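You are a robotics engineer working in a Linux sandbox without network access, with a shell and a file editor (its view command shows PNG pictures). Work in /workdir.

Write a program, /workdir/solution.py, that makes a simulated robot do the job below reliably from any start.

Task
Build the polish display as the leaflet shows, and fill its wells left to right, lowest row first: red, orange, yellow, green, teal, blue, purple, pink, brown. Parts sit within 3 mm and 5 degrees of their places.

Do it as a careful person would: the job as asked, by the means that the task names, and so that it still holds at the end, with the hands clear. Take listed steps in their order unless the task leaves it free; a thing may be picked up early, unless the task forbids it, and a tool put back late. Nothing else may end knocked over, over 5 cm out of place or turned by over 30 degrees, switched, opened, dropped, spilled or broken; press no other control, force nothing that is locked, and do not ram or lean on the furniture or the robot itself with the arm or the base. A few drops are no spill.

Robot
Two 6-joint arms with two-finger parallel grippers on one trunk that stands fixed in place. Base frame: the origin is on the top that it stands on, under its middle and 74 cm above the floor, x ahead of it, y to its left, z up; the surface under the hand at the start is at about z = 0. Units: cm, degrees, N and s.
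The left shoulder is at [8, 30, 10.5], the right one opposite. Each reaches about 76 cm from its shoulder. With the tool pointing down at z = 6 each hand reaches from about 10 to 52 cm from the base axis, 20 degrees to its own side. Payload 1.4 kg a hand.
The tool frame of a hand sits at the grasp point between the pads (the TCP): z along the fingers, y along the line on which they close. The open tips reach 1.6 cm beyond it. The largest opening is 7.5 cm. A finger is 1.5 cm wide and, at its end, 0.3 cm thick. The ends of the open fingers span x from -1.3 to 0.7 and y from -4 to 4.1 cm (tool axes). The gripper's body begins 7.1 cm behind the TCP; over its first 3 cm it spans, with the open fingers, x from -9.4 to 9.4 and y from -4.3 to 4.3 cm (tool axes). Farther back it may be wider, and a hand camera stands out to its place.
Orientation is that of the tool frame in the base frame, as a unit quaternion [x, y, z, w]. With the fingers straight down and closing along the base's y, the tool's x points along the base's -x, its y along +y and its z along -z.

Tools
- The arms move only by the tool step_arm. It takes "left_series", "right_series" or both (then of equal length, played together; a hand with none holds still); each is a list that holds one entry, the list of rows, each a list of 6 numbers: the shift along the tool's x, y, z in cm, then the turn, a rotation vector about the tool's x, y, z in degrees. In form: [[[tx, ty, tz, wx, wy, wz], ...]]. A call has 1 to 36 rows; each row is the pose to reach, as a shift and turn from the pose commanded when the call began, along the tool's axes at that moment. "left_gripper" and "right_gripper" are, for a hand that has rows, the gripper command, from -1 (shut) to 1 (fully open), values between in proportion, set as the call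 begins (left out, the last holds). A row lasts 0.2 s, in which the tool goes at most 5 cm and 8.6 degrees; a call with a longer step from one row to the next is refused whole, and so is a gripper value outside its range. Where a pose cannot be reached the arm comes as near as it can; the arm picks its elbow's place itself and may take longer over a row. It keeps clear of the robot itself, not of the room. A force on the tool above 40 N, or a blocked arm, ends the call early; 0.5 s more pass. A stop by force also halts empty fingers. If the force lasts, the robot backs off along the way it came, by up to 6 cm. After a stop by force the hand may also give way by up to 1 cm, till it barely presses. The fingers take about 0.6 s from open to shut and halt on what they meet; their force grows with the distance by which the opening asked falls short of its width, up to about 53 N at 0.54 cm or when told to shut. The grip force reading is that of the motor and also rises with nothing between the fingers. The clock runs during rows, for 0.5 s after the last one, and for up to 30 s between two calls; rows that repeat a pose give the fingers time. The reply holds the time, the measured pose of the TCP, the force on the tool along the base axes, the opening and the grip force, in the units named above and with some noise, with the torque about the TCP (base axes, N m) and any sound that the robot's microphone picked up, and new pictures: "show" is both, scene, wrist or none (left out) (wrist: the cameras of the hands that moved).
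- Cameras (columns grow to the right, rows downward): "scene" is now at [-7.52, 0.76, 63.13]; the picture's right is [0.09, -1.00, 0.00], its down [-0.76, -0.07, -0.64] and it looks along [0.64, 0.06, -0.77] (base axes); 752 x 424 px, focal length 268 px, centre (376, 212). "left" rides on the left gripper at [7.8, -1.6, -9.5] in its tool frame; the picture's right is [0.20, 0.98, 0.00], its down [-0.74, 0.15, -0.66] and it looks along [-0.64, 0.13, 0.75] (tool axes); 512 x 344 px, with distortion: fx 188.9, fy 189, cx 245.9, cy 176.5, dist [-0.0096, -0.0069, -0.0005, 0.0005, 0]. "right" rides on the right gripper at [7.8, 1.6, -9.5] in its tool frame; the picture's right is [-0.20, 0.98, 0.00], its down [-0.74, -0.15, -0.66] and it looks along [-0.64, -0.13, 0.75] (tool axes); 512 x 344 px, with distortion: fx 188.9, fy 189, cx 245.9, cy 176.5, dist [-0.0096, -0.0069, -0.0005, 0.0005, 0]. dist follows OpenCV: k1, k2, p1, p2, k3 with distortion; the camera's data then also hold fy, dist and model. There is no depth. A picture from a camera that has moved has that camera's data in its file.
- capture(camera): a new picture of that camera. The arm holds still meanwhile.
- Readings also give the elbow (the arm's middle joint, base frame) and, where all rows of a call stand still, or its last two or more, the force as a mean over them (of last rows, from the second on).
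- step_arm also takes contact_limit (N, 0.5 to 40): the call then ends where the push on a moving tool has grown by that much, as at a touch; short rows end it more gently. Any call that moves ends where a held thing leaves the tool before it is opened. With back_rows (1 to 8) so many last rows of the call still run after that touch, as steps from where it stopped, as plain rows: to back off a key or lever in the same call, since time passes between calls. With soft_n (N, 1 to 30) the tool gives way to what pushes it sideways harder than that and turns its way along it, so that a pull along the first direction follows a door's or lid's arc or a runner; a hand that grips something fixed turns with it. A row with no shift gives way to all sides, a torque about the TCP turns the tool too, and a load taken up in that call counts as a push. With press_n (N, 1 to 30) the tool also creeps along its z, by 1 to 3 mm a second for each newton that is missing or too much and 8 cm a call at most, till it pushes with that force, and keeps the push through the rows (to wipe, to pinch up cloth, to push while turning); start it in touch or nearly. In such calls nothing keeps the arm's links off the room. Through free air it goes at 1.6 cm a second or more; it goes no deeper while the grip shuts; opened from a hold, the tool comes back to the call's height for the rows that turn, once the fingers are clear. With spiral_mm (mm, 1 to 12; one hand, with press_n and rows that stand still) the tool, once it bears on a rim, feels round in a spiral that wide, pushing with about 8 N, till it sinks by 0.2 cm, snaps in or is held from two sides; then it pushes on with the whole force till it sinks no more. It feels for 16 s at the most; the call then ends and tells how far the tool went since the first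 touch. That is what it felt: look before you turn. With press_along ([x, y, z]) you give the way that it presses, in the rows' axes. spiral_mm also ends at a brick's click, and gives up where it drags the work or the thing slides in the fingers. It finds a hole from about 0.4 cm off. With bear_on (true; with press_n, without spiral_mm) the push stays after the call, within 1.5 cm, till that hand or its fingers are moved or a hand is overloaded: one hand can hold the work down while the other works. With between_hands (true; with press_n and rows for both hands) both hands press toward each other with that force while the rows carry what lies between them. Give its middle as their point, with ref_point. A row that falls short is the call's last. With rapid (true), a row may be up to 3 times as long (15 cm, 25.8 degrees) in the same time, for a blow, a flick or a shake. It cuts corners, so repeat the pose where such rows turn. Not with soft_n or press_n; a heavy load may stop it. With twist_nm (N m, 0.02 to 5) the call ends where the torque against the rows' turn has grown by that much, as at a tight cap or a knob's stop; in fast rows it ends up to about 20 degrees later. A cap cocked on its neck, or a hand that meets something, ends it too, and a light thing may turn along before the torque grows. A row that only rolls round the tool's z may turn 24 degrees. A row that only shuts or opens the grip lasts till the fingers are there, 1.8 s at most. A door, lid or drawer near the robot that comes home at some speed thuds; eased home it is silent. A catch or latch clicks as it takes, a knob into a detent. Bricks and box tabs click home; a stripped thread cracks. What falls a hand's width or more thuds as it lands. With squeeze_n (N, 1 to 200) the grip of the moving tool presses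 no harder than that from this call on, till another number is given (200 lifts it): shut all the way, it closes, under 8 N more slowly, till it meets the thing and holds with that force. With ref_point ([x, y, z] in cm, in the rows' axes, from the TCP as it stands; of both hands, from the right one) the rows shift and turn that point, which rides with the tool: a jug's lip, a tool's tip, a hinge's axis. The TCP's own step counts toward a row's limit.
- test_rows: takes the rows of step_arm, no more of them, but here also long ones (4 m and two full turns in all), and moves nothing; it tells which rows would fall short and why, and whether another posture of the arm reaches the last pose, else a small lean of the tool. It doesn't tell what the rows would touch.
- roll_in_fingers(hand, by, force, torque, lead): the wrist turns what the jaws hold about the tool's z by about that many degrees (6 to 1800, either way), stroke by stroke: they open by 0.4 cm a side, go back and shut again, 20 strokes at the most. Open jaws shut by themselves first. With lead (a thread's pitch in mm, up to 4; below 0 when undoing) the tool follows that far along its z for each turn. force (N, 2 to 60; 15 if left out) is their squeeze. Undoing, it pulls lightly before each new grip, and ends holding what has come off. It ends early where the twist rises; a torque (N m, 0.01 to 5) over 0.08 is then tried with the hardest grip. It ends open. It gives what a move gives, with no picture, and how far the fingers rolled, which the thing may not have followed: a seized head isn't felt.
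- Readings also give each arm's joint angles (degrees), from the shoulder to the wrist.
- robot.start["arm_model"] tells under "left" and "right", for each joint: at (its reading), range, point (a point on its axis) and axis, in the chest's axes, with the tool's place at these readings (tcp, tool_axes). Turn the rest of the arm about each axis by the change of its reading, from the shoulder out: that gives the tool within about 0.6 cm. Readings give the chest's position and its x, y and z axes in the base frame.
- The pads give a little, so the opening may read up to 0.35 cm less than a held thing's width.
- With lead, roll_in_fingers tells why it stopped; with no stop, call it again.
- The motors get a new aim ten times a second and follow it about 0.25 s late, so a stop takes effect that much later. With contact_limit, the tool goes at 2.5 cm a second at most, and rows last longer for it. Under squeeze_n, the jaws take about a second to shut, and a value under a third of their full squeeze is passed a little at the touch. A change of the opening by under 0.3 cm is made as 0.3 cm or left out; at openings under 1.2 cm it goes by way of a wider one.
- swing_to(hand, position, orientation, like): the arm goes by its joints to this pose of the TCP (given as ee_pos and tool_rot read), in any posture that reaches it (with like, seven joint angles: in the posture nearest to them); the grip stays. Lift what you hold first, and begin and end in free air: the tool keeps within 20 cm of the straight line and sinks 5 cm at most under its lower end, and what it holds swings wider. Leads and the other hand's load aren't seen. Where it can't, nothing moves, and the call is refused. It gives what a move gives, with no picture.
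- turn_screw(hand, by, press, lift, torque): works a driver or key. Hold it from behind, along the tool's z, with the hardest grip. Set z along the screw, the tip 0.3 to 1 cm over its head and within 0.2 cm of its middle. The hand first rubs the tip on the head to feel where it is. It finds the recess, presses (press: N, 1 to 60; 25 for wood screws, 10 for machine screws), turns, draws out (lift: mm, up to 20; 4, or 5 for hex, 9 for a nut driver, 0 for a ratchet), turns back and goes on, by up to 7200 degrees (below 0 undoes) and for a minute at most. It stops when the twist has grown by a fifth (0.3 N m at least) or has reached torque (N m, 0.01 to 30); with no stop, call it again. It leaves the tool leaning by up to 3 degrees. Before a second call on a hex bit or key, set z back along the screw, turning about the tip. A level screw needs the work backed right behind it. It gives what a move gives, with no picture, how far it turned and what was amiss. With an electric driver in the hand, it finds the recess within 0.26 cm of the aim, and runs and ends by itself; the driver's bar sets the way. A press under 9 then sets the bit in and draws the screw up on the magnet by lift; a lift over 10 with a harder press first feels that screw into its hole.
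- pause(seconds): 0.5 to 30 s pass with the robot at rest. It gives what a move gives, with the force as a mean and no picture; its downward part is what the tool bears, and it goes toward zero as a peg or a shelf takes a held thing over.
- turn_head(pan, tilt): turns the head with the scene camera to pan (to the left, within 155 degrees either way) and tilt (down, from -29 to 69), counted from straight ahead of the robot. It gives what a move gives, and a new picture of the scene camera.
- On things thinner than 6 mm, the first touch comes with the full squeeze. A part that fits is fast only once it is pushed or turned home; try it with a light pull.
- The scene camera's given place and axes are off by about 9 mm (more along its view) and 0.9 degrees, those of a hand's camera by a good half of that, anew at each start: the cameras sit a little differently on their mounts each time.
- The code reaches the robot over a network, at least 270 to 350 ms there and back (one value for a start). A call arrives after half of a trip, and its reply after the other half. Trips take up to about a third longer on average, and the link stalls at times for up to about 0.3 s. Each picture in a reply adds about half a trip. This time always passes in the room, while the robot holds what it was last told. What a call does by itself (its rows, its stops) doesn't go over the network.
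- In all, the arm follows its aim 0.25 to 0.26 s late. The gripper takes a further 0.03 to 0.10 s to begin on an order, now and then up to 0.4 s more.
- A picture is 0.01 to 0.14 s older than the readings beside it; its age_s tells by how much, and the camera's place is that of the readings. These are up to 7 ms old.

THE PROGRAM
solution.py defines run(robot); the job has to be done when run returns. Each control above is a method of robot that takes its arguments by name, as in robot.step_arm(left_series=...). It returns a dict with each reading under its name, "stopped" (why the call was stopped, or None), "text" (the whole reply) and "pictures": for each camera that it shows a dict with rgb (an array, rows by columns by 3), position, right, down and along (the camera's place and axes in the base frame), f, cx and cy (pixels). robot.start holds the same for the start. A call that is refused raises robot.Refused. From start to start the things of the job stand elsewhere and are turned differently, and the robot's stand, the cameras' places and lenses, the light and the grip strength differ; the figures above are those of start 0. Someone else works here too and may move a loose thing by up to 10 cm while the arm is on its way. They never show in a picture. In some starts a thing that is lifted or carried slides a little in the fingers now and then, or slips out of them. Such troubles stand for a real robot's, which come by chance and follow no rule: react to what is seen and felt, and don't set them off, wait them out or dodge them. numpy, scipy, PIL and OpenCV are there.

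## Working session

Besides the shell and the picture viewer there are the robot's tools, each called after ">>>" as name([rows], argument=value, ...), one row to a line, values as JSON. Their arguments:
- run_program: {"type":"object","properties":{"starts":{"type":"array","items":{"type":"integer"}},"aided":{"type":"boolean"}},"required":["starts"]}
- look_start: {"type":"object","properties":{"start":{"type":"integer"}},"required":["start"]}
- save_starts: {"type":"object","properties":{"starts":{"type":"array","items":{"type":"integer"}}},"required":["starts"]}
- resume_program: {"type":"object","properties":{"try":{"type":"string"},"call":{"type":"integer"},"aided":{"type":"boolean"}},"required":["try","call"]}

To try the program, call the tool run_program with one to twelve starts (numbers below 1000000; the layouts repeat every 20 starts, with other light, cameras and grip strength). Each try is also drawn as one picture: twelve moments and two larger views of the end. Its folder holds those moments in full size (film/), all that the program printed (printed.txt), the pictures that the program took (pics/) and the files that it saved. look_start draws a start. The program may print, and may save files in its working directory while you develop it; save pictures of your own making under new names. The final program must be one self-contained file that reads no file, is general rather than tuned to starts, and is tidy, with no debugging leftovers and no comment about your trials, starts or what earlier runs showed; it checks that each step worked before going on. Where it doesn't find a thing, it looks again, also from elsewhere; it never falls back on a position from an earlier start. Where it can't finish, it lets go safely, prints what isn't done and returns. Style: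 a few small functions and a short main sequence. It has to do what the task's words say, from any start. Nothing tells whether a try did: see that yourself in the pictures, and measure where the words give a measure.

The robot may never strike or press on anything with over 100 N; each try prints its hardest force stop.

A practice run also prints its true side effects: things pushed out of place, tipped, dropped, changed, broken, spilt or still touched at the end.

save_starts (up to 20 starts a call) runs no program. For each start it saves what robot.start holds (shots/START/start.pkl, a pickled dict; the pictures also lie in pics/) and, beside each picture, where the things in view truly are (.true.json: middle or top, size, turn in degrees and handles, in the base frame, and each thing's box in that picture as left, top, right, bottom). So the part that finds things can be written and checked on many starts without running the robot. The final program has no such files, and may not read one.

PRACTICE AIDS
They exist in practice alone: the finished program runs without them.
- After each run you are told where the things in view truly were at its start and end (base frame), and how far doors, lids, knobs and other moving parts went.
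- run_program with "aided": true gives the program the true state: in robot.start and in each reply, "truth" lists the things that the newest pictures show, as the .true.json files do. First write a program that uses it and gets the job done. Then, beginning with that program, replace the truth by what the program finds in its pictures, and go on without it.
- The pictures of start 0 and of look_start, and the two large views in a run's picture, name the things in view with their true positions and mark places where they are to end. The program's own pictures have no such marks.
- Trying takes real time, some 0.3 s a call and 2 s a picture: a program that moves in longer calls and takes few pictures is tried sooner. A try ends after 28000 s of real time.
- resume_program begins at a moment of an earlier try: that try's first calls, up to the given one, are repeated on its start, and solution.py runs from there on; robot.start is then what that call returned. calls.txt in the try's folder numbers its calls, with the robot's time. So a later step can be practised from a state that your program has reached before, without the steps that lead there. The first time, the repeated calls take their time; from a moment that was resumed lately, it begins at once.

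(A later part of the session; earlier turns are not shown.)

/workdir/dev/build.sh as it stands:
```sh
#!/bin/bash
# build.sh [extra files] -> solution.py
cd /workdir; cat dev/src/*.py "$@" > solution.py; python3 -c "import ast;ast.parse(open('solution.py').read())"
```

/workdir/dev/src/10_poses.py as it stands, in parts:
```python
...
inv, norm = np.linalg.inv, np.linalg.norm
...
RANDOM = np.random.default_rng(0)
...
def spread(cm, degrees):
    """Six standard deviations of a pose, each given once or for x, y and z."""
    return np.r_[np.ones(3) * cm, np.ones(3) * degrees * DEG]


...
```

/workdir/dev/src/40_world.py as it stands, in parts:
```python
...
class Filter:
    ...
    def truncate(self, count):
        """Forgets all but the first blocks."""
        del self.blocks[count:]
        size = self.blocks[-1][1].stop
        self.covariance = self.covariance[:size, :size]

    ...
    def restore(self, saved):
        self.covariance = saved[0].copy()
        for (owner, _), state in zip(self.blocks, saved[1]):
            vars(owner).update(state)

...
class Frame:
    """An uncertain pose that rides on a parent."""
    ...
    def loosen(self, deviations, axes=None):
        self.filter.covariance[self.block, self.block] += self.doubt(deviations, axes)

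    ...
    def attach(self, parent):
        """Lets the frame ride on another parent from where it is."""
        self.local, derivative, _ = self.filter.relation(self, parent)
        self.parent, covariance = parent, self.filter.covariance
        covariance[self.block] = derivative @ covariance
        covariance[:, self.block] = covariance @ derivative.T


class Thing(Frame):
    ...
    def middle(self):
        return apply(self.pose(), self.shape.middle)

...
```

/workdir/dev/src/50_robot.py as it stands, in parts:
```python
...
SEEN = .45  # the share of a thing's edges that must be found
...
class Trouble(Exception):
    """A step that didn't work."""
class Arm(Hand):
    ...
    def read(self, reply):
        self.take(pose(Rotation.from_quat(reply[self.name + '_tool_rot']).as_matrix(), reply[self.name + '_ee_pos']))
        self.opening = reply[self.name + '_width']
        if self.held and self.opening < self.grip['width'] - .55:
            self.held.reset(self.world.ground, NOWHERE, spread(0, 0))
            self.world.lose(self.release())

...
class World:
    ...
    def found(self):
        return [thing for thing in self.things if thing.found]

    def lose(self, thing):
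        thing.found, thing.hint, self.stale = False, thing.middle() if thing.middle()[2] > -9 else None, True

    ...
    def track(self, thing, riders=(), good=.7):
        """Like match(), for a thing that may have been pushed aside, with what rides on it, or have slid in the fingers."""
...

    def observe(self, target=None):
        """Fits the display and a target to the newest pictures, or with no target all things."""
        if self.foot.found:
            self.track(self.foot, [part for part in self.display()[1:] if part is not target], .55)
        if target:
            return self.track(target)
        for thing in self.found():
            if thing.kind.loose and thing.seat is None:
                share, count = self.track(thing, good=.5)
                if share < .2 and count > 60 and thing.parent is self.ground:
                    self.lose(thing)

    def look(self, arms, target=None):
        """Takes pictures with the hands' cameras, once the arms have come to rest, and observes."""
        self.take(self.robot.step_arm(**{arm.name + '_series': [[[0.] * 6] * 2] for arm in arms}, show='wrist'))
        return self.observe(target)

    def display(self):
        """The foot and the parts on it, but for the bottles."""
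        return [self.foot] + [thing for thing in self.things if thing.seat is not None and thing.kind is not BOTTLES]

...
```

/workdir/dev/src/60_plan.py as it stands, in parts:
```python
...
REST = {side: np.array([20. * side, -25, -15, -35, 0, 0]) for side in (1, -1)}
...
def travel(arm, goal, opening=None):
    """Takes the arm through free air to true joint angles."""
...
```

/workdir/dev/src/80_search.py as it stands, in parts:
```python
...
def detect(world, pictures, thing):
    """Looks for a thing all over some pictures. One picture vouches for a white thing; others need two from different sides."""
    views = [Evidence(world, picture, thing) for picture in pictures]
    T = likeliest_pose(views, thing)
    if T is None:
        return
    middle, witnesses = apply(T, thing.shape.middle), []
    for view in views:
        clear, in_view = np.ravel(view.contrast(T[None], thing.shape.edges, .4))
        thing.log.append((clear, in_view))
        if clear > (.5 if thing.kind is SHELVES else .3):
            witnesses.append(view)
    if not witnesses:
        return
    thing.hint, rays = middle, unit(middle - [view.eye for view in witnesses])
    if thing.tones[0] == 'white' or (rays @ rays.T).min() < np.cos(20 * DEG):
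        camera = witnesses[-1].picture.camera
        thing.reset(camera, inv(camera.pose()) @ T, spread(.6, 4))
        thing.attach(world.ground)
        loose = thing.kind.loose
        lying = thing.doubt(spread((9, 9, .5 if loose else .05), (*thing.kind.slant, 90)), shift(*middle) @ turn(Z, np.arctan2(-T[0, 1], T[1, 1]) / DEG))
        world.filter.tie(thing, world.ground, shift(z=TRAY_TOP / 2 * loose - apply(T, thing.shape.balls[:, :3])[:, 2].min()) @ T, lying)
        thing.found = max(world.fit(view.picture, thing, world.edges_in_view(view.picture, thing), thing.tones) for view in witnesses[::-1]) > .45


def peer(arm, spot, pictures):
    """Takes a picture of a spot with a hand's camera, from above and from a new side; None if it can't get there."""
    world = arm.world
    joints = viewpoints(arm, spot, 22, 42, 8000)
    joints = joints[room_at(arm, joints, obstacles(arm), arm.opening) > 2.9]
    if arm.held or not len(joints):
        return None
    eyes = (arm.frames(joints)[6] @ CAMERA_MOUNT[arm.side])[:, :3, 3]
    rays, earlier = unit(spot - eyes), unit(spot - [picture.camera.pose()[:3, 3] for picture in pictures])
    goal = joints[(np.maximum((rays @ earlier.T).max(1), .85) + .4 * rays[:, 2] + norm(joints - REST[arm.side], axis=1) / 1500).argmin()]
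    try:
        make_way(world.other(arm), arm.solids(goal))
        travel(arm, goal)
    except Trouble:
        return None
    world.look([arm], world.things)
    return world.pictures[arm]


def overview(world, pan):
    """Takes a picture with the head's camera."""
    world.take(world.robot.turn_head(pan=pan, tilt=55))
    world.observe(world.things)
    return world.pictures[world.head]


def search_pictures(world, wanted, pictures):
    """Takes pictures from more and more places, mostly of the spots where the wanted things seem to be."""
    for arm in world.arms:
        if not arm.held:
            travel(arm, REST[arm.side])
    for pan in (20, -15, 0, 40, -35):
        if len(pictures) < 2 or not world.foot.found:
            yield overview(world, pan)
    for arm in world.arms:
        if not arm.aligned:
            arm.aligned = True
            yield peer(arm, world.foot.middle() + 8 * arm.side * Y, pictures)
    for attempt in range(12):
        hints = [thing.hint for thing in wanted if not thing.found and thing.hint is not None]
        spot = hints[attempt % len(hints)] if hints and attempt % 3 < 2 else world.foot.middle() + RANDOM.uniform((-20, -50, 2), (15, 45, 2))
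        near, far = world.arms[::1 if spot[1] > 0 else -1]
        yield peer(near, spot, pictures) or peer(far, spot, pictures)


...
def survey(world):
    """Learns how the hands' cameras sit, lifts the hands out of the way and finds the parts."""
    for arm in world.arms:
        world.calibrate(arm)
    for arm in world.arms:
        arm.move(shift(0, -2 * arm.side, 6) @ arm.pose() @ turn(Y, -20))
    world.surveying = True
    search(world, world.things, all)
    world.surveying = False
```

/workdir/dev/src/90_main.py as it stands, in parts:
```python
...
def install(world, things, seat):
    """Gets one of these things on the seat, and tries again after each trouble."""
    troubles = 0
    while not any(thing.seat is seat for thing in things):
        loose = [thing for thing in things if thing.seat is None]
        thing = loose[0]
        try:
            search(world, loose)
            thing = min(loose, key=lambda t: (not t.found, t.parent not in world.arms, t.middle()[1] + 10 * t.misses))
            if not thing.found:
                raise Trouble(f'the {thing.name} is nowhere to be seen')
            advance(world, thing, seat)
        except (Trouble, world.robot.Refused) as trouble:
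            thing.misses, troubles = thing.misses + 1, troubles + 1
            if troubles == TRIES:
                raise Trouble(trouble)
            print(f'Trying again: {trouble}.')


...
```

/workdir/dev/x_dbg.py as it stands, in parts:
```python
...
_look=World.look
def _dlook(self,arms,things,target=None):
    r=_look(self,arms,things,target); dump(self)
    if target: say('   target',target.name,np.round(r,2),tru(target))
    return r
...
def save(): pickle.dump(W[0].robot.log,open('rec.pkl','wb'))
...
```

```bash
cd /workdir && cat dev/fake.py dev/why.py dev/all.sh
```

```text
# offline kinematic stand-in: python3 dev/fake.py layouts...
exec(open('/workdir/dev/lib.py').read())
import traceback
def tpose(t,shape):
    if shape is BOTTLE and t['tilt']>45:
        return shift(*t['centre'])@turn(Z,t['yaw']+RANDOM.choice([0,90,180,270]))@turn(Y,90)@shift(z=-3.2)
    return shift(*t['centre'])@turn(Z,t['yaw']+90)@shift(z=-t['size'][2]/2)
LY=0
class Fake:
    Refused=KeyboardInterrupt
    def __init__(s,n):
        s.start=start(n); s.T={a:tool_pose(s.start,a) for a in ('left','right')}; s.w={'left':7.5,'right':7.5}; s.calls=0; s.rows=0; s.gw=0; s.pics=0
    def step_arm(s,**k):
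        s.calls+=1
        for a in s.T:
            if a+'_series' in k:
                rows=np.array(k[a+'_series'][0]); assert 0<len(rows)<=36,len(rows); s.rows+=len(rows); s.pics+='show' in k
                P=[np.eye(4)]+[to_pose(r*spread(1,1)) for r in rows]
                for A,B in zip(P,P[1:]): g=gap(A,B); assert g[0]<=5 and g[1]<=8.6,g
                s.T[a]=s.T[a]@P[-1]
            if a+'_gripper' in k: s.w[a]=3.75*(k[a+'_gripper']+1) or s.gw
        r={'pictures':{},'stopped':None}
        for a in s.T: r.update({a+'_ee_pos':s.T[a][:3,3],a+'_tool_rot':Rotation.from_matrix(s.T[a][:3,:3]).as_quat(),a+'_width':s.w[a]})
        return r
def survey(w):
    T=truth(w.n); used=[]
    key={'foot':'foot','side panel':'panel','shelf':'shelf','rail':'rail','header':'header'}
    for th in w.things:
        if th.kind is LEAFLETS: continue
        c=[t for t in T if key.get(th.name,th.name.split()[0]+' gel') in t['name'] and t not in used]
        if c: used.append(c[0]); P=tpose(c[0],th.shape)
        elif th.name=='header':
            p=min((t for t in w.things if t.kind is PANELS),key=lambda t:t.local[1,3]); P=p.local@shift(0,-5,-.1)@turn(Z,90)
        elif th.name=='side panel': P=w.things[2].local@shift(y=5.4)
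        elif th.name=='rail':
            p=min((t for t in w.things if t.kind is PANELS),key=lambda t:t.local[1,3]); P=p.local@shift(0,-9.6,-.1)@turn(Z,90)
        else: print('missing',th.name); P=shift(20,-8-3*len(used)%9,0)
        th.reset(w.ground,P,spread(.01,.1)); th.found=True
    F=w.foot.pose(); L=w.things[0]; L.reset(w.ground,F@shift(25,-2,13.3)@turn(Y,-60),spread(0,0)); L.found=True
    for a in w.arms:
        a.move(shift(0,-2*a.side,6)@a.pose()@turn(Y,-20)); travel(a,REST[a.side])
def search(w,x,e=any): pass
World.observe=lambda s,things: None
World.track=lambda s,t:(1,100)
_ci=close_in
def close_in(arm,thing,grip):
    arm.world.robot.gw=grip['width']; _ci(arm,thing,grip); G=grip['pose']
    LOG.append('%s%s%.1f/%d@%.0f'%(arm.name[0].upper(),'' if grip['flat'] else 'c',grip['width'],round(np.degrees(np.arccos(-G[2,2]))),G[1,3]))
if __name__=='__main__':
  for n in map(int,sys.argv[1:]):
    t0=time.time(); rb=Fake(n); w=World(rb); w.n=n; steps=list_steps(w); out=[]
    try:
        survey(w)
        for things,seat in steps:
            LOG=[]; install(w,things,seat); out.append(things[0].name[:3]+':'+'>'.join(LOG))
    except Trouble as e: out.append('FAIL '+str(e))
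    print(n,'%ds'%(time.time()-t0),rb.calls,'calls',rb.pics,'pics',' '.join(out),flush=True)
import sys
ARGS=sys.argv[1:]; __name__='x'
exec(open('/workdir/dev/fake.py').read())
BN=['f+','f-','palm','cam','base','upper','fore','j5','wrist','load']
def explain(arm,q,opening,load=None,without=(),floor=.8):
    w=arm.world; fr=arm.frames(q[None]); B=arm.bodies(fr,opening)+([(load[0],fr[6]@load[1])] if load else []); o=w.other(arm)
    S={'table':w.solids(floor=floor)[:1],'furn':np.array(w.furniture),'other':o.solids(),'self0':LINK_BODIES[0].planes@inv(fr[0][0]),'self1':LINK_BODIES[1].planes@inv(fr[1][0])}
    S.update({t.name+str(i):t.solids() for i,t in enumerate(w.found()) if t is not arm.held and t not in without}); out=[]
    for bn,b in zip(BN,B):
        for sn,s in S.items():
            if bn=='base' or sn.startswith('self') and bn in('upper','fore'): continue
            out.append((round(float(clearance([b],s)[0]),2),bn,sn))
    return q.round(0),sorted(out)[:3]
_fr=find_route
def find_route(arm,goal,opening,margin):
    r=_fr(arm,goal,opening,margin)
    if r is None and margin<2: print(' from',explain(arm,arm.true_joints(),opening,load_of(arm)),'\n to',explain(arm,goal,opening,load_of(arm)),'\n other',arm.world.other(arm).true_joints().round(0))
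    return r
def go(n,upto=99,tries=2):
    global LOG
    rb=Fake(n); w=World(rb); w.n=n; steps=list_steps(w); survey(w)
    for k,(things,seat) in enumerate(steps):
        LOG=[]
        while not any(t.seat is seat for t in things):
            if k==upto or sum(t.misses for t in things)>=tries: print('stuck at',k,things[0].name,LOG); return w,things,seat
            t=min([t for t in things if t.seat is None],key=lambda t:(t.parent not in w.arms,t.middle()[1]))
            try: advance(w,t,seat)
            except Trouble as e: t.misses+=1; print(e)
    return w,None,None
if ARGS:
  for n in ARGS: print('==',n); go(int(n),tries=1)
#!/bin/bash
export OMP_NUM_THREADS=1 OPENBLAS_NUM_THREADS=1; cd /workdir
(timeout 560 python3 dev/fake.py 0 2 4 6 8 10 12 14 16 18 > /tmp/f0.txt 2>&1 &  timeout 560 python3 dev/fake.py 1 3 5 7 9 11 13 15 17 19 > /tmp/f1.txt 2>&1; wait)
cat /tmp/f0.txt /tmp/f1.txt | uniq -c | sed 's/@-\?0//g; s/^ *1 //; s/Trying again: //' | cut -c1-330
```

```bash
cd /workdir && python3 - <<'EOF'
import re
def sub(path, old, new):
    s=open(path).read(); assert s.count(old)==1,(path,old,s.count(old)); open(path,'w').write(s.replace(old,new))
P='dev/src/80_search.py'
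sub(P,"world.look([arm], world.things)","world.look([arm])")
sub(P,"world.observe(world.things)","world.observe()")
s=open(P).read()
a=s.index("def search_pictures"); b=s.index("def survey")
s=s[:a]+'''def search_pictures(world, pictures):
    """Takes pictures from more and more places, mostly of the spots where the missing things seem to be."""
    for arm in world.arms:
        if not arm.held:
            travel(arm, REST[arm.side])
    for pan in (20, -15, 0, 40, -35):
        if len(pictures) < 2 or not world.foot.found:
            yield overview(world, pan)
    if not world.foot.found:
        raise Trouble('the foot is nowhere to be seen')
    for arm in world.arms:
        if not arm.aligned:
            arm.aligned = True
            yield peer(arm, world.foot.middle() + 8 * arm.side * Y, pictures)
    for attempt in range(12):
        hints = [thing.hint for thing in world.things if not thing.found and thing.hint is not None]
        spot = hints[attempt % len(hints)] if hints and attempt % 3 < 2 else world.foot.middle() + RANDOM.uniform((-20, -50, 2), (15, 45, 2))
        near, far = world.arms[::1 if spot[1] > 0 else -1]
        yield peer(near, spot, pictures) or peer(far, spot, pictures)


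def search(world):
    """Looks for the missing things until all are found, or there is nowhere left to look from."""
    pictures, count = [], len(world.filter.blocks)
    try:
        for picture in filter(None, search_pictures(world, pictures)):
            picture.camera = Frame(picture.camera, np.eye(4), spread(0, 0))
            picture.camera.attach(world.ground)
            pictures.append(picture)
            for thing in world.things:
                if not thing.found:
                    detect(world, pictures[:2] + pictures[2:][-4:], thing)
            if world.found() == world.things:
                break
    finally:
        world.filter.truncate(count)
    world.stale = False
    for thing in world.things:
        if thing.kind.loose and thing.parent is world.ground:
            thing.loosen(spread(.2, 1))


'''+s[b:]
s=s.replace("search(world, world.things, all)","search(world)")
s=s.replace("        thing.log.append((clear, in_view))\n","")
s=s.replace('''        camera = witnesses[-1].picture.camera
        thing.reset''','''        camera, before = witnesses[-1].picture.camera, world.filter.save()
        thing.reset''')
s=s.replace('''for view in witnesses[::-1]) > .45
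''','''for view in witnesses[::-1]) > SEEN
        if not thing.found:
            world.filter.restore(before)
''')
open(P,'w').write(s)
sub('dev/src/90_main.py',"            search(world, loose)\n","            if world.stale or not any(thing.found for thing in loose):\n                search(world)\n")
P='dev/src/50_robot.py'
s=open(P).read()
a=s.index("    def observe("); b=s.index("    def look(")
s=s[:a]+'''    def observe(self, target=None):
        """Fits the display, a target and its neighbours to the newest pictures, or with no target all things."""
        if self.foot.found:
            self.track(self.foot, [part for part in self.display()[1:] if part is not target], .55)
        for thing in self.found():
            is_near = not target or target.parent is self.ground and 0 < norm(thing.middle() - target.middle()) < 15
            if is_near and thing.kind.loose and thing.seat is None:
                share, count = self.track(thing, good=.5)
                if share < .2 and count > 60 and thing.parent is self.ground:
                    self.lose(thing)
        return target and self.track(target)

'''+s[b:]
open(P,'w').write(s)
sub('dev/x_dbg.py',"def _dlook(self,arms,things,target=None):\n    r=_look(self,arms,things,target)","def _dlook(self,arms,target=None):\n    r=_look(self,arms,target)")
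sub('dev/fake.py',"def search(w,x,e=any): pass\nWorld.observe=lambda s,things: None\nWorld.track=lambda s,t:(1,100)","def search(w): w.stale=False\nWorld.observe=lambda s,t=None:(1,100)")
EOF
cat dev/lib.py; timeout 300 python3 dev/fake.py 0
```

```text
import glob,pickle,json,sys,os,time
for _f in sorted(glob.glob('/workdir/dev/src/*.py')): exec(compile(open(_f).read(),_f,'exec'))
np.set_printoptions(precision=2,suppress=True,linewidth=170)
def start(s): return pickle.load(open(f'/workdir/shots/{s}/start.pkl','rb'))
def truth(s):
    T={}
    for c in ['scene','left','right']:
        for t in json.load(open(f'/workdir/shots/{s}/pics/000_{c}.true.json'))['things']: T[(t['name'],tuple(t['centre']))]=t
    return list(T.values())
def canvas(rgb,k=3,gamma=.7): return cv2.resize((255*(np.clip(rgb[...,::-1],0,255)/255.)**gamma).astype(np.uint8),None,fx=k,fy=k,interpolation=cv2.INTER_CUBIC)
def dots(im,px,k=3,col=(0,0,255),r=1):
    for p in px: cv2.circle(im,tuple(int(round(v*16)) for v in (p+.5)*k-.5),int(r*16),col,-1,cv2.LINE_AA,4)
def cam_pose(p): return pose(Rotation.from_matrix(np.c_[p['right'],p['down'],p['along']]).as_matrix(),p['position'])
def tool_pose(r,side): return pose(Rotation.from_quat(r[side+'_tool_rot']).as_matrix(),r[side+'_ee_pos'])
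def grid(ims,cols,out='/workdir/pics/a.png'):
    h=max(i.shape[0] for i in ims); w=max(i.shape[1] for i in ims)
    ims=[cv2.copyMakeBorder(i,0,h-i.shape[0],0,w-i.shape[1],0) for i in ims]
    while len(ims)%cols: ims.append(ims[0]*0)
    cv2.imwrite(out,np.vstack([np.hstack(ims[i:i+cols]) for i in range(0,len(ims),cols)]))
0 18s 381 calls 188 pics sid:L0.8/45@0 sid:L0.8/45@0 she:R4.2/15@0 she:R4.2/30@1 she:L4.2/15@0 rai:L1.6/0@0 red:Rc1.4/30@0 ora:R2.6/15@-0 yel:R2.6/30@-1 gre:R2.6/30@-1 tea:L2.6/30@0 blu:R2.6/15@0 pur:R2.6/60@0>Lc1.4/45@-0 pin:L2.6/45@1 bro:L2.6/45@0 hea:L1.6/15@0>R1.6/75@-6
```

```bash
cd /workdir && sed -i 's/is_near = not target or target.parent is self.ground and 0 < norm(thing.middle() - target.middle()) < 15/is_near = not target or target.parent is self.ground and norm(thing.middle() - target.middle()) < 15/; s/if is_near and thing.kind.loose and thing.seat is None:/if is_near and thing.kind.loose and thing.seat is None and thing is not target:/' dev/src/50_robot.py && dev/build.sh dev/x_dbg.py; df -h /workdir | tail -1; du -sh runs
```

```text
/dev/vda        252G  3.0G   79G   4% /
1.5G	runs
```

>>> run_program(starts=[0,1,2,3], aided=true)

```text
start 0: the program ran to its end; ended at 705 s after 227 calls; force stops 0; side effects: none; picture: runs/025_start0/film.png
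truly, at the start (base frame, cm): marble display foot middle [34.3, 9.0, 0.9], turned -90.0 degrees; stepped side panel middle [30.6, 47.5, 11.0], turned -94.0 degrees; stepped side panel middle [30.3, 42.1, 11.0], turned -94.0 degrees; white display shelf middle [29.3, 27.0, 1.6], turned -4.0 degrees; square red gel bottle middle [37.3, -24.2, 4.0], turned -90.0 degrees; square orange gel bottle middle [30.6, -31.0, 4.0], turned -173.0 degrees; square yellow gel bottle middle [49.8, -25.0, 4.0], turned 151.0 degrees; white display shelf middle [37.3, -10.0, 1.6], turned 0.0 degrees; square green gel bottle middle [39.4, -30.3, 4.0], turned -123.0 degrees; square teal gel bottle middle [16.5, -13.1, 3.2], turned -173.0 degrees; square blue gel bottle middle [42.5, -24.2, 4.0], turned -90.0 degrees; white display shelf middle [39.1, -17.8, 1.6], turned 2.0 degrees; square purple gel bottle middle [53.3, -38.4, 1.3], turned -118.0 degrees; square pink gel bottle middle [32.1, -24.2, 4.0], turned -90.0 degrees; square brown gel bottle middle [24.7, -20.2, 4.0], turned 47.0 degrees; gold front rail middle [29.7, 32.5, 1.7], turned -4.0 degrees
truly, at the end (base frame, cm): marble display foot middle [34.3, 9.0, 0.9], turned -90.0 degrees; stepped side panel middle [34.3, 0.2, 10.6], turned -90.0 degrees; stepped side panel middle [34.3, 17.8, 10.6], turned -90.0 degrees; white display shelf middle [39.4, 9.0, 11.8], turned -90.0 degrees; square red gel bottle middle [37.3, -24.2, 4.0], turned -90.0 degrees; square orange gel bottle middle [30.6, -31.0, 4.0], turned -173.0 degrees; square yellow gel bottle middle [49.8, -25.0, 4.0], turned 151.0 degrees; white display shelf middle [34.4, 9.0, 8.3], turned 90.0 degrees; square green gel bottle middle [39.4, -30.3, 4.0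], turned -123.0 degrees; square teal gel bottle middle [16.5, -13.1, 3.2], turned -173.0 degrees; square blue gel bottle middle [42.5, -24.2, 4.0], turned -90.0 degrees; white display shelf middle [29.4, 9.0, 4.8], turned 90.0 degrees; square purple gel bottle middle [53.3, -38.4, 1.3], turned -118.0 degrees; square pink gel bottle middle [32.1, -24.2, 4.0], turned -90.0 degrees; square brown gel bottle middle [24.7, -20.2, 4.0], turned 47.0 degrees; gold front rail middle [25.9, 9.1, 3.5], turned -90.0 degrees
[53] Trying again: the side panel is not where it was.
[81] Trying again: the side panel did not go in.
[94] Trying again: the side panel did not go in.
[102] Trying again: the side panel did not go in.
[129] Trying again: the left arm was stopped on its way.
[225] Trying again: the rail does not sit right.
[225] Trying again: no grip fits the rail.
[225] Trying again: no grip fits the rail.
[225] Trying again: no grip fits the rail.
[225] Trying again: no grip fits the rail.
[225] Giving up: no grip fits the rail.
[227] Not in place: rail, red bottle, orange bottle, yellow bottle, green bottle, teal bottle, blue bottle, purple bottle, pink bottle, brown bottle, header.
[227] seated 5 misses 11 clock 704.5 real 382

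start 1: the program ran to its end; ended at 1379 s after 464 calls; force stops 0; side effects: none; picture: runs/025_start1/film.png
truly, at the start (base frame, cm): marble display foot middle [37.9, 15.2, 0.9], turned -85.0 degrees; stepped side panel middle [36.7, 54.0, 11.0], turned -90.0 degrees; stepped side panel middle [36.6, 48.6, 11.0], turned -90.0 degrees; white display shelf middle [36.5, 33.4, 1.6], turned 0.0 degrees; square red gel bottle middle [55.1, -26.2, 1.3], turned 85.0 degrees; square orange gel bottle middle [32.1, -25.4, 4.0], turned -90.0 degrees; square yellow gel bottle middle [47.7, -19.2, 4.0], turned -90.0 degrees; white display shelf middle [36.4, -2.0, 1.6], turned 173.0 degrees; square green gel bottle middle [47.9, -32.3, 1.3], turned -159.0 degrees; square teal gel bottle middle [19.5, -11.0, 3.2], turned 6.0 degrees; square blue gel bottle middle [42.5, -19.2, 4.0], turned -90.0 degrees; white display shelf middle [37.3, -12.2, 1.6], turned 0.0 degrees; square purple gel bottle middle [37.3, -25.4, 4.0], turned -90.0 degrees; square pink gel bottle middle [32.1, -19.2, 4.0], turned -90.0 degrees; square brown gel bottle middle [14.3, -15.8, 3.2], turned -112.0 degrees; gold front rail middle [36.5, 39.0, 1.7], turned 0.0 degrees
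truly, at the end (base frame, cm): marble display foot middle [37.9, 15.2, 0.9], turned -85.0 degrees; stepped side panel middle [38.7, 6.5, 10.6], turned -85.0 degrees; stepped side panel middle [37.1, 24.0, 10.6], turned -85.0 degrees; white display shelf middle [43.0, 15.7, 11.8], turned -85.0 degrees; square red gel bottle middle [32.5, 19.9, 7.8], turned -175.0 degrees; square orange gel bottle middle [33.1, 14.8, 7.8], turned 6.0 degrees; square yellow gel bottle middle [33.5, 9.6, 7.8], turned 5.0 degrees; white display shelf middle [38.0, 15.2, 8.3], turned 95.0 degrees; square green gel bottle middle [37.6, 20.4, 11.3], turned -86.0 degrees; square teal gel bottle middle [38.0, 15.2, 11.3], turned 97.0 degrees; square blue gel bottle middle [38.5, 10.0, 11.3], turned 5.0 degrees; white display shelf middle [33.0, 14.8, 4.8], turned 95.0 degrees; square purple gel bottle middle [42.6, 20.9, 14.8], turned 5.0 degrees; square pink gel bottle middle [24.7, 7.3, 3.2], turned -30.0 degrees; square brown gel bottle middle [14.3, -15.8, 3.2], turned -112.0 degrees; gold front rail middle [29.5, 14.5, 3.5], turned -85.0 degrees
[50] Trying again: the side panel is not where it was.
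[329] Trying again: that grip no longer fits the blue bottle.
[365] Trying again: the fingers met something at the purple bottle.
[407] Trying again: the pink bottle did not go in.
[420] Trying again: the pink bottle did not go in.
[428] Trying again: the pink bottle did not go in.
[436] Trying again: the pink bottle did not go in.
[444] Trying again: the pink bottle did not go in.
[455] Giving up: the pink bottle did not go in.
[464] Not in place: pink bottle, brown bottle, header.
[464] seated 13 misses 9 clock 1378.6 real 754

start 2: the program ran to its end; ended at 1347 s after 477 calls; force stops 0; side effects: none; picture: runs/025_start2/film.png
truly, at the start (base frame, cm): marble display foot middle [38.4, 5.7, 0.9], turned -88.0 degrees; stepped side panel middle [37.3, 44.0, 11.0], turned -90.0 degrees; stepped side panel middle [37.3, 38.6, 11.0], turned -90.0 degrees; white display shelf middle [39.4, 21.3, 1.6], turned 179.0 degrees; square red gel bottle middle [54.9, -40.5, 1.3], turned 143.0 degrees; square orange gel bottle middle [32.1, -35.4, 4.0], turned -90.0 degrees; square yellow gel bottle middle [50.0, -27.7, 4.0], turned -92.0 degrees; white display shelf middle [37.3, -15.0, 1.6], turned 0.0 degrees; square green gel bottle middle [42.5, -35.4, 4.0], turned -90.0 degrees; square teal gel bottle middle [18.1, -17.2, 3.2], turned -27.0 degrees; square blue gel bottle middle [42.5, -29.2, 4.0], turned -90.0 degrees; white display shelf middle [37.3, -22.2, 1.6], turned 0.0 degrees; square purple gel bottle middle [37.3, -35.4, 4.0], turned -90.0 degrees; square pink gel bottle middle [32.1, -29.2, 4.0], turned -90.0 degrees; square brown gel bottle middle [25.8, -41.0, 3.2], turned 58.0 degrees; gold front rail middle [37.3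, 29.0, 1.7], turned 0.0 degrees
truly, at the end (base frame, cm): marble display foot middle [38.4, 5.7, 0.9], turned -88.0 degrees; stepped side panel middle [38.7, -3.1, 10.6], turned -88.0 degrees; stepped side panel middle [38.1, 14.5, 10.6], turned -88.0 degrees; white display shelf middle [43.5, 5.9, 11.8], turned 92.0 degrees; square red gel bottle middle [33.3, 10.7, 7.8], turned 94.0 degrees; square orange gel bottle middle [33.5, 5.5, 7.8], turned 2.0 degrees; square yellow gel bottle middle [33.7, 0.3, 7.8], turned -87.0 degrees; white display shelf middle [38.5, 5.7, 8.3], turned 92.0 degrees; square green gel bottle middle [38.3, 10.9, 11.3], turned 3.0 degrees; square teal gel bottle middle [38.5, 5.7, 11.3], turned 4.0 degrees; square blue gel bottle middle [38.7, 0.5, 11.3], turned -88.0 degrees; white display shelf middle [33.5, 5.5, 4.8], turned 92.0 degrees; square purple gel bottle middle [43.3, 11.2, 14.8], turned -88.0 degrees; square pink gel bottle middle [43.5, 5.9, 14.8], turned 1.0 degrees; square brown gel bottle middle [43.7, 0.7, 14.8], turned 92.0 degrees; gold front rail middle [30.0, 5.4, 3.5], turned -88.0 degrees
[477] The display is built and filled.
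[477] seated 16 misses 0 clock 1346.8 real 735

start 3: the program ran to its end; ended at 1297 s after 455 calls; force stops 0; side effects: none; picture: runs/025_start3/film.png
truly, at the start (base frame, cm): marble display foot middle [38.8, 16.1, 0.9], turned -96.0 degrees; stepped side panel middle [34.9, 54.0, 11.0], turned -91.0 degrees; stepped side panel middle [34.8, 48.6, 11.0], turned -91.0 degrees; white display shelf middle [34.6, 33.4, 1.6], turned -1.0 degrees; square red gel bottle middle [35.9, -15.2, 4.0], turned -86.0 degrees; square orange gel bottle middle [31.1, -21.7, 4.0], turned -86.0 degrees; square yellow gel bottle middle [51.7, -14.0, 3.2], turned 88.0 degrees; white display shelf middle [35.0, -1.0, 1.6], turned 4.0 degrees; square green gel bottle middle [45.0, -21.7, 4.0], turned 162.0 degrees; square teal gel bottle middle [24.8, -24.8, 4.0], turned -23.0 degrees; square blue gel bottle middle [41.1, -14.9, 4.0], turned -86.0 degrees; white display shelf middle [35.5, -8.2, 1.6], turned 4.0 degrees; square purple gel bottle middle [34.3, -28.4, 1.3], turned -14.0 degrees; square pink gel bottle middle [30.7, -15.5, 4.0], turned -86.0 degrees; square brown gel bottle middle [12.8, -9.8, 3.2], turned -11.0 degrees; gold front rail middle [34.7, 39.0, 1.7], turned -1.0 degrees
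truly, at the end (base frame, cm): marble display foot middle [38.8, 16.1, 0.9], turned -96.0 degrees; stepped side panel middle [37.9, 7.3, 10.6], turned -96.0 degrees; stepped side panel middle [39.7, 24.8, 10.6], turned -96.0 degrees; white display shelf middle [43.9, 15.6, 11.8], turned -96.0 degrees; square red gel bottle middle [34.5, 21.7, 7.8], turned -6.0 degrees; square orange gel bottle middle [34.0, 16.6, 7.8], turned -6.0 degrees; square yellow gel bottle middle [33.5, 11.4, 7.8], turned 174.0 degrees; white display shelf middle [39.0, 16.0, 8.3], turned -96.0 degrees; square green gel bottle middle [39.5, 21.2, 11.3], turned 174.0 degrees; square teal gel bottle middle [39.0, 16.0, 11.3], turned 84.0 degrees; square blue gel bottle middle [38.5, 10.8, 11.3], turned -96.0 degrees; white display shelf middle [34.0, 16.5, 4.8], turned 84.0 degrees; square purple gel bottle middle [24.9, 10.9, 3.2], turned 152.0 degrees; square pink gel bottle middle [30.7, -15.5, 4.0], turned -86.0 degrees; square brown gel bottle middle [12.8, -9.8, 3.2], turned -11.0 degrees; gold front rail middle [30.5, 16.9, 3.5], turned -96.0 degrees
[232] Trying again: the orange bottle did not go in.
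[244] Trying again: the orange bottle did not go in.
[252] Trying again: the orange bottle did not go in.
[268] Trying again: that grip no longer fits the yellow bottle.
[400] Trying again: the purple bottle did not go in.
[408] Trying again: the purple bottle did not go in.
[416] Trying again: the purple bottle did not go in.
[424] Trying again: the purple bottle did not go in.
[432] Trying again: the purple bottle did not go in.
[446] Giving up: the purple bottle did not go in.
[455] Not in place: purple bottle, pink bottle, brown bottle, header.
[455] seated 12 misses 10 clock 1296.7 real 738
```

View /workdir/runs/025_start2/film.png

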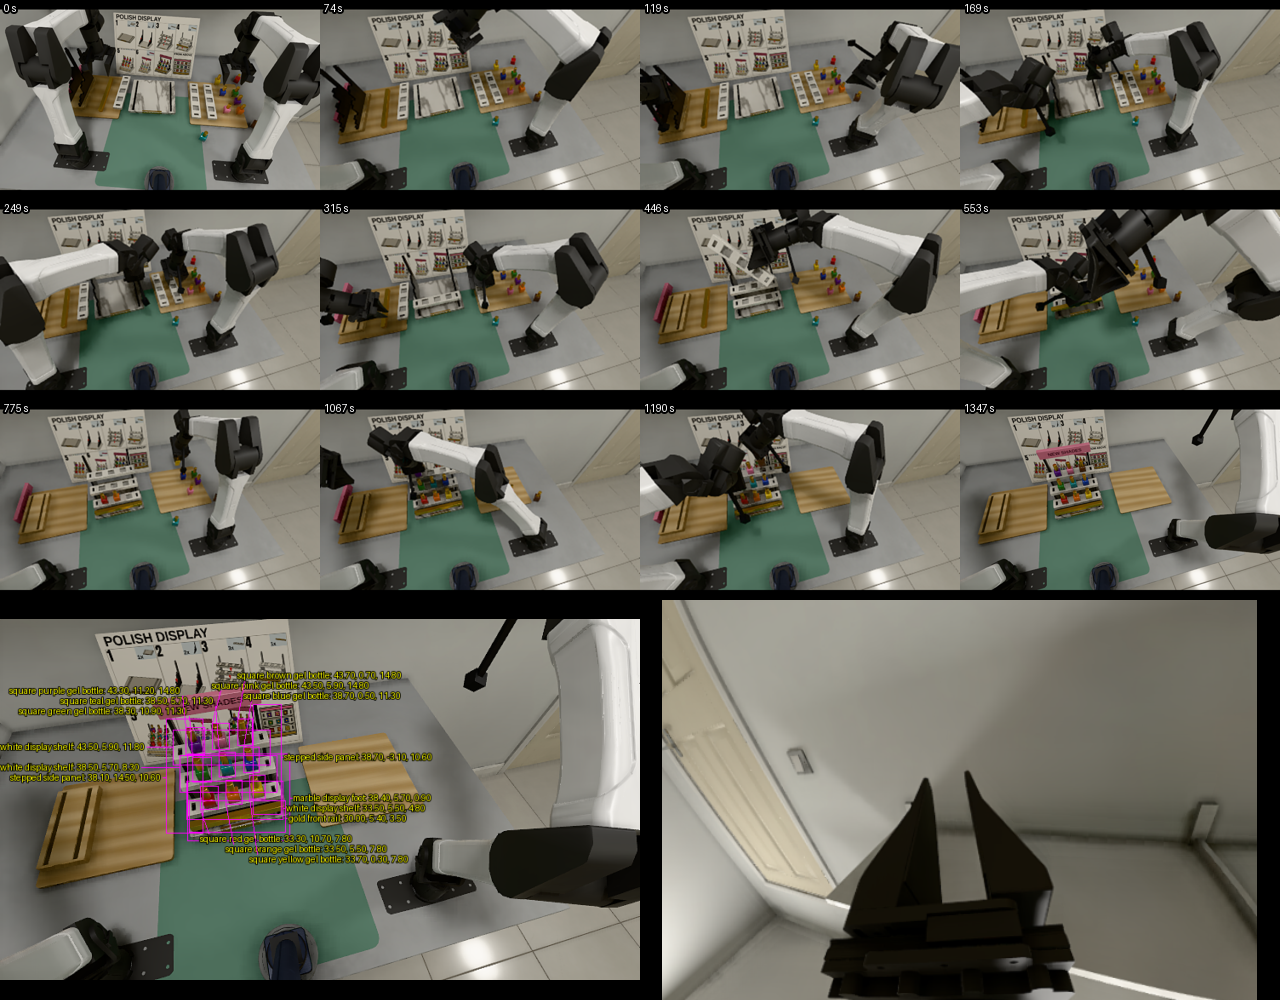

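```bash
cd /workdir; cp -r dev/src dev/src_025; grep -v "  see\|detect" runs/025_start0/log.txt | cut -c1-210 | sed -n '1,75p'
```

```text
[19]   -> plan_pick left 0.8/45@(3.6,0.0,6.3) 0s
[19] close_in left side panel 0.8/45@(3.6,0.0,6.3)
[22]    target side panel [  0.86 190.  ] T[30.3, 42.1, 11.0] y-94 t0 d[ 0.14  0.13 -0.08] t0
[24]    target side panel [  0.85 133.  ] T[30.3, 42.1, 11.0] y-94 t0 d[ 0.09  0.12 -0.01] t0
[26]    target side panel [ 0.71 94.  ] T[30.3, 42.1, 11.0] y-94 t0 d[ 0.11  0.12 -0.03] t0
[28]    target side panel [ 0.7 95. ] T[30.3, 42.1, 11.0] y-94 t0 d[ 0.11  0.11 -0.04] t0
[30]    target side panel [ 0.69 93.  ] T[30.3, 42.1, 11.0] y-94 t0 d[ 0.1   0.11 -0.04] t0
[31]   -> close_in w 0.75 err [ 0.01 -0.01  0.01  0.09  0.09 -0.06] T[30.3, 42.1, 11.0] y-94 t0 d[ 0.1   0.11 -0.04] t0 10s
[32] insert left side panel
[36]    target side panel [  0.77 297.  ] T[34.2, 16.9, 15.4] y-90 t9 d[ 0.1  -0.04 -0.  ] t9
[38]    target side panel [  0.79 323.  ] T[34.3, 16.7, 13.9] y-90 t8 d[ 0.12  0.05 -0.03] t8
[40]    target side panel [  0.78 322.  ] T[34.3, 16.8, 13.8] y-90 t8 d[ 0.13 -0.02 -0.03] t8
[42]    target side panel [  0.77 322.  ] T[34.3, 16.8, 13.8] y-90 t8 d[ 0.13 -0.02 -0.03] t8
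[44]    target side panel [  0.76 322.  ] T[34.4, 16.8, 13.8] y-90 t8 d[ 0.11  0.02 -0.07] t8
[46]    target side panel [  0.76 233.  ] T[34.3, 17.8, 10.5] y-90 t0 d[0.21 0.08 0.  ] t0
[46]   -> misfit [0.16 0.04 0.54] [ 0.09  0.1  -0.03 -0.35  0.37  0.18] T[34.3, 17.8, 10.5] y-90 t0 d[0.21 0.08 0.  ] t0 0s
[49]    target side panel [  0.82 349.  ] T[34.3, 17.8, 10.6] y-90 t0 d[ 0.16 -0.   -0.08] t0
[49]   -> misfit [0.09 0.04 0.45] [ 0.07  0.01 -0.01 -0.23  0.3  -0.25] T[34.3, 17.8, 10.6] y-90 t0 d[ 0.16 -0.   -0.08] t0 0s
[49]   -> confirm OK 1s
[49]   -> plan_pick left 0.8/45@(3.6,0.0,6.3) 0s
[49] close_in left side panel 0.8/45@(3.6,0.0,6.3)
[52]    target side panel [ -0. 186.] T[30.6, 47.5, 11.0] y-94 t0 d[ 4.61 -5.27 -0.19] t1
[53]   !! close_in the side panel is not where it was
[53] Trying again: the side panel is not where it was.
[59]   -> plan_pick left 0.8/45@(3.6,0.0,6.3) 0s
[59] close_in left side panel 0.8/45@(3.6,0.0,6.3)
[61]    target side panel [  0.84 187.  ] T[30.6, 47.5, 11.0] y-94 t0 d[ 0.21  0.02 -0.03] t0
[63]    target side panel [  0.81 136.  ] T[30.6, 47.5, 11.0] y-94 t0 d[0.17 0.04 0.03] t0
[65]    target side panel [ 0.69 95.  ] T[30.6, 47.5, 11.0] y-94 t0 d[ 0.17  0.04 -0.  ] t0
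[66]   -> close_in w 0.75 err [-0.07  0.01  0.05 -0.08 -0.12  0.06] T[30.7, 47.4, 11.0] y-94 t1 d[ 0.07  0.14 -0.  ] t0 6s
[67] insert left side panel
[72]    target side panel [  0.62 220.  ] T[34.5, -0.8, 15.5] y-90 t9 d[0.11 0.06 0.03] t8
[74]    target side panel [  0.66 205.  ] T[34.5, -0.9, 13.9] y-90 t9 d[0.13 0.08 0.08] t8
[76]    target side panel [  0.66 205.  ] T[34.5, -0.9, 13.9] y-90 t9 d[0.13 0.08 0.07] t8
[78]    target side panel [  0.64 204.  ] T[34.5, -0.8, 13.7] y-90 t9 d[0.12 0.02 0.11] t8
[80]    target side panel [  0.59 114.  ] T[34.3, 0.2, 10.6] y-90 t0 d[ 0.23  0.04 -0.01] t1
[80]   -> misfit [0.5  0.37 1.9 ] [ 0.47  0.15  0.06  0.31 -1.86  0.2 ] T[34.3, 0.2, 10.6] y-90 t0 d[ 0.23  0.04 -0.01] t1 0s
[81]   !! insert the side panel did not go in
[81] Trying again: the side panel did not go in.
[81] insert left side panel
[87]    target side panel [  0.66 205.  ] T[34.6, -0.8, 15.4] y-90 t9 d[0.08 0.05 0.04] t8
[89]    target side panel [  0.64 204.  ] T[34.4, -0.8, 13.7] y-90 t8 d[ 0.07 -0.05  0.15] t8
[91]    target side panel [  0.62 202.  ] T[34.5, -0.8, 13.8] y-90 t8 d[ 0.04 -0.04  0.06] t8
[93]    target side panel [  0.52 118.  ] T[34.3, 0.1, 10.6] y-90 t0 d[ 0.19  0.08 -0.15] t2
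[93]   -> misfit [0.56 0.3  2.42] [ 0.52  0.19 -0.07  0.83 -2.27  0.  ] T[34.3, 0.1, 10.6] y-90 t0 d[ 0.19  0.08 -0.15] t2 0s
[94]   !! insert the side panel did not go in
[94] Trying again: the side panel did not go in.
[94] insert left side panel
[97]    target side panel [  0.62 214.  ] T[34.6, -0.8, 15.3] y-90 t9 d[0.04 0.03 0.06] t8
[99]    target side panel [  0.65 205.  ] T[34.6, -0.9, 13.8] y-90 t8 d[0.02 0.01 0.04] t8
[101]    target side panel [  0.57 120.  ] T[34.3, 0.2, 10.6] y-90 t0 d[ 0.19  0.03 -0.1 ] t1
[101]   -> misfit [0.51 0.3  2.08] [ 0.47  0.18 -0.03  0.41 -2.03  0.04] T[34.3, 0.2, 10.6] y-90 t0 d[ 0.19  0.03 -0.1 ] t1 0s
[102]   !! insert the side panel did not go in
[102] Trying again: the side panel did not go in.
[102] insert left side panel
[106]    target side panel [  0.64 276.  ] T[34.5, 1.1, 15.2] y-90 t9 d[0.14 0.05 0.08] t8
[108]    target side panel [  0.74 267.  ] T[34.6, 1.2, 13.9] y-90 t8 d[ 0.07 -0.09  0.07] t8
[110]    target side panel [  0.68 140.  ] T[34.3, 0.1, 10.6] y-90 t0 d[ 0.16  0.07 -0.08] t0
[110]   -> misfit [0.21 0.05 0.49] [ 0.16  0.11 -0.01  0.31 -0.36  0.14] T[34.3, 0.1, 10.6] y-90 t0 d[ 0.16  0.07 -0.08] t0 0s
[113]    target side panel [  0.82 392.  ] T[34.3, 0.2, 10.6] y-90 t0 d[ 0.09 -0.07 -0.01] t0
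[113]   -> misfit [0.05 0.12 0.47] [-0.03 -0.04  0.06 -0.32  0.35 -0.02] T[34.3, 0.2, 10.6] y-90 t0 d[ 0.09 -0.07 -0.01] t0 0s
[113]   -> confirm OK 1s
[113]   -> plan_pick right 4.2/15@(0.0,-0.3,2.1) 0s
[113] close_in right shelf 4.2/15@(0.0,-0.3,2.1)
[117]    target shelf [  0.95 212.  ] T[39.1, -17.8, 1.6] y2 t0 d[ 0.07 -0.09 -0.18] t0
[119]    target shelf [  0.9 212. ] T[39.1, -17.8, 1.6] y2 t0 d[ 0.07 -0.09 -0.15] t0
[121]    target shelf [  0.83 210.  ] T[39.1, -17.8, 1.6] y2 t0 d[ 0.06 -0.12 -0.12] t0
[122]   -> close_in w 4.15 err [ 0.06 -0.03  0.07  0.05 -0.1  -0.19] T[39.1, -17.9, 1.6] y2 t0 d[ 0.06 -0.02 -0.12] t0 8s
[123] insert right shelf
[129]   !! insert the left arm was stopped on its way
[129] Trying again: the left arm was stopped on its way.
[129] insert right shelf
[132]    target shelf [  0.87 258.  ] T[28.9, 8.8, 9.3] y89 t7 d[ 0.12 -0.05 -0.04] t7
[134]    target shelf [  0.86 323.  ] T[28.8, 8.9, 7.6] y90 t7 d[0.13 0.02 0.01] t7
[136]    target shelf [  0.86 322.  ] T[28.7, 8.9, 7.5] y90 t7 d[ 0.14 -0.    0.01] t7
```

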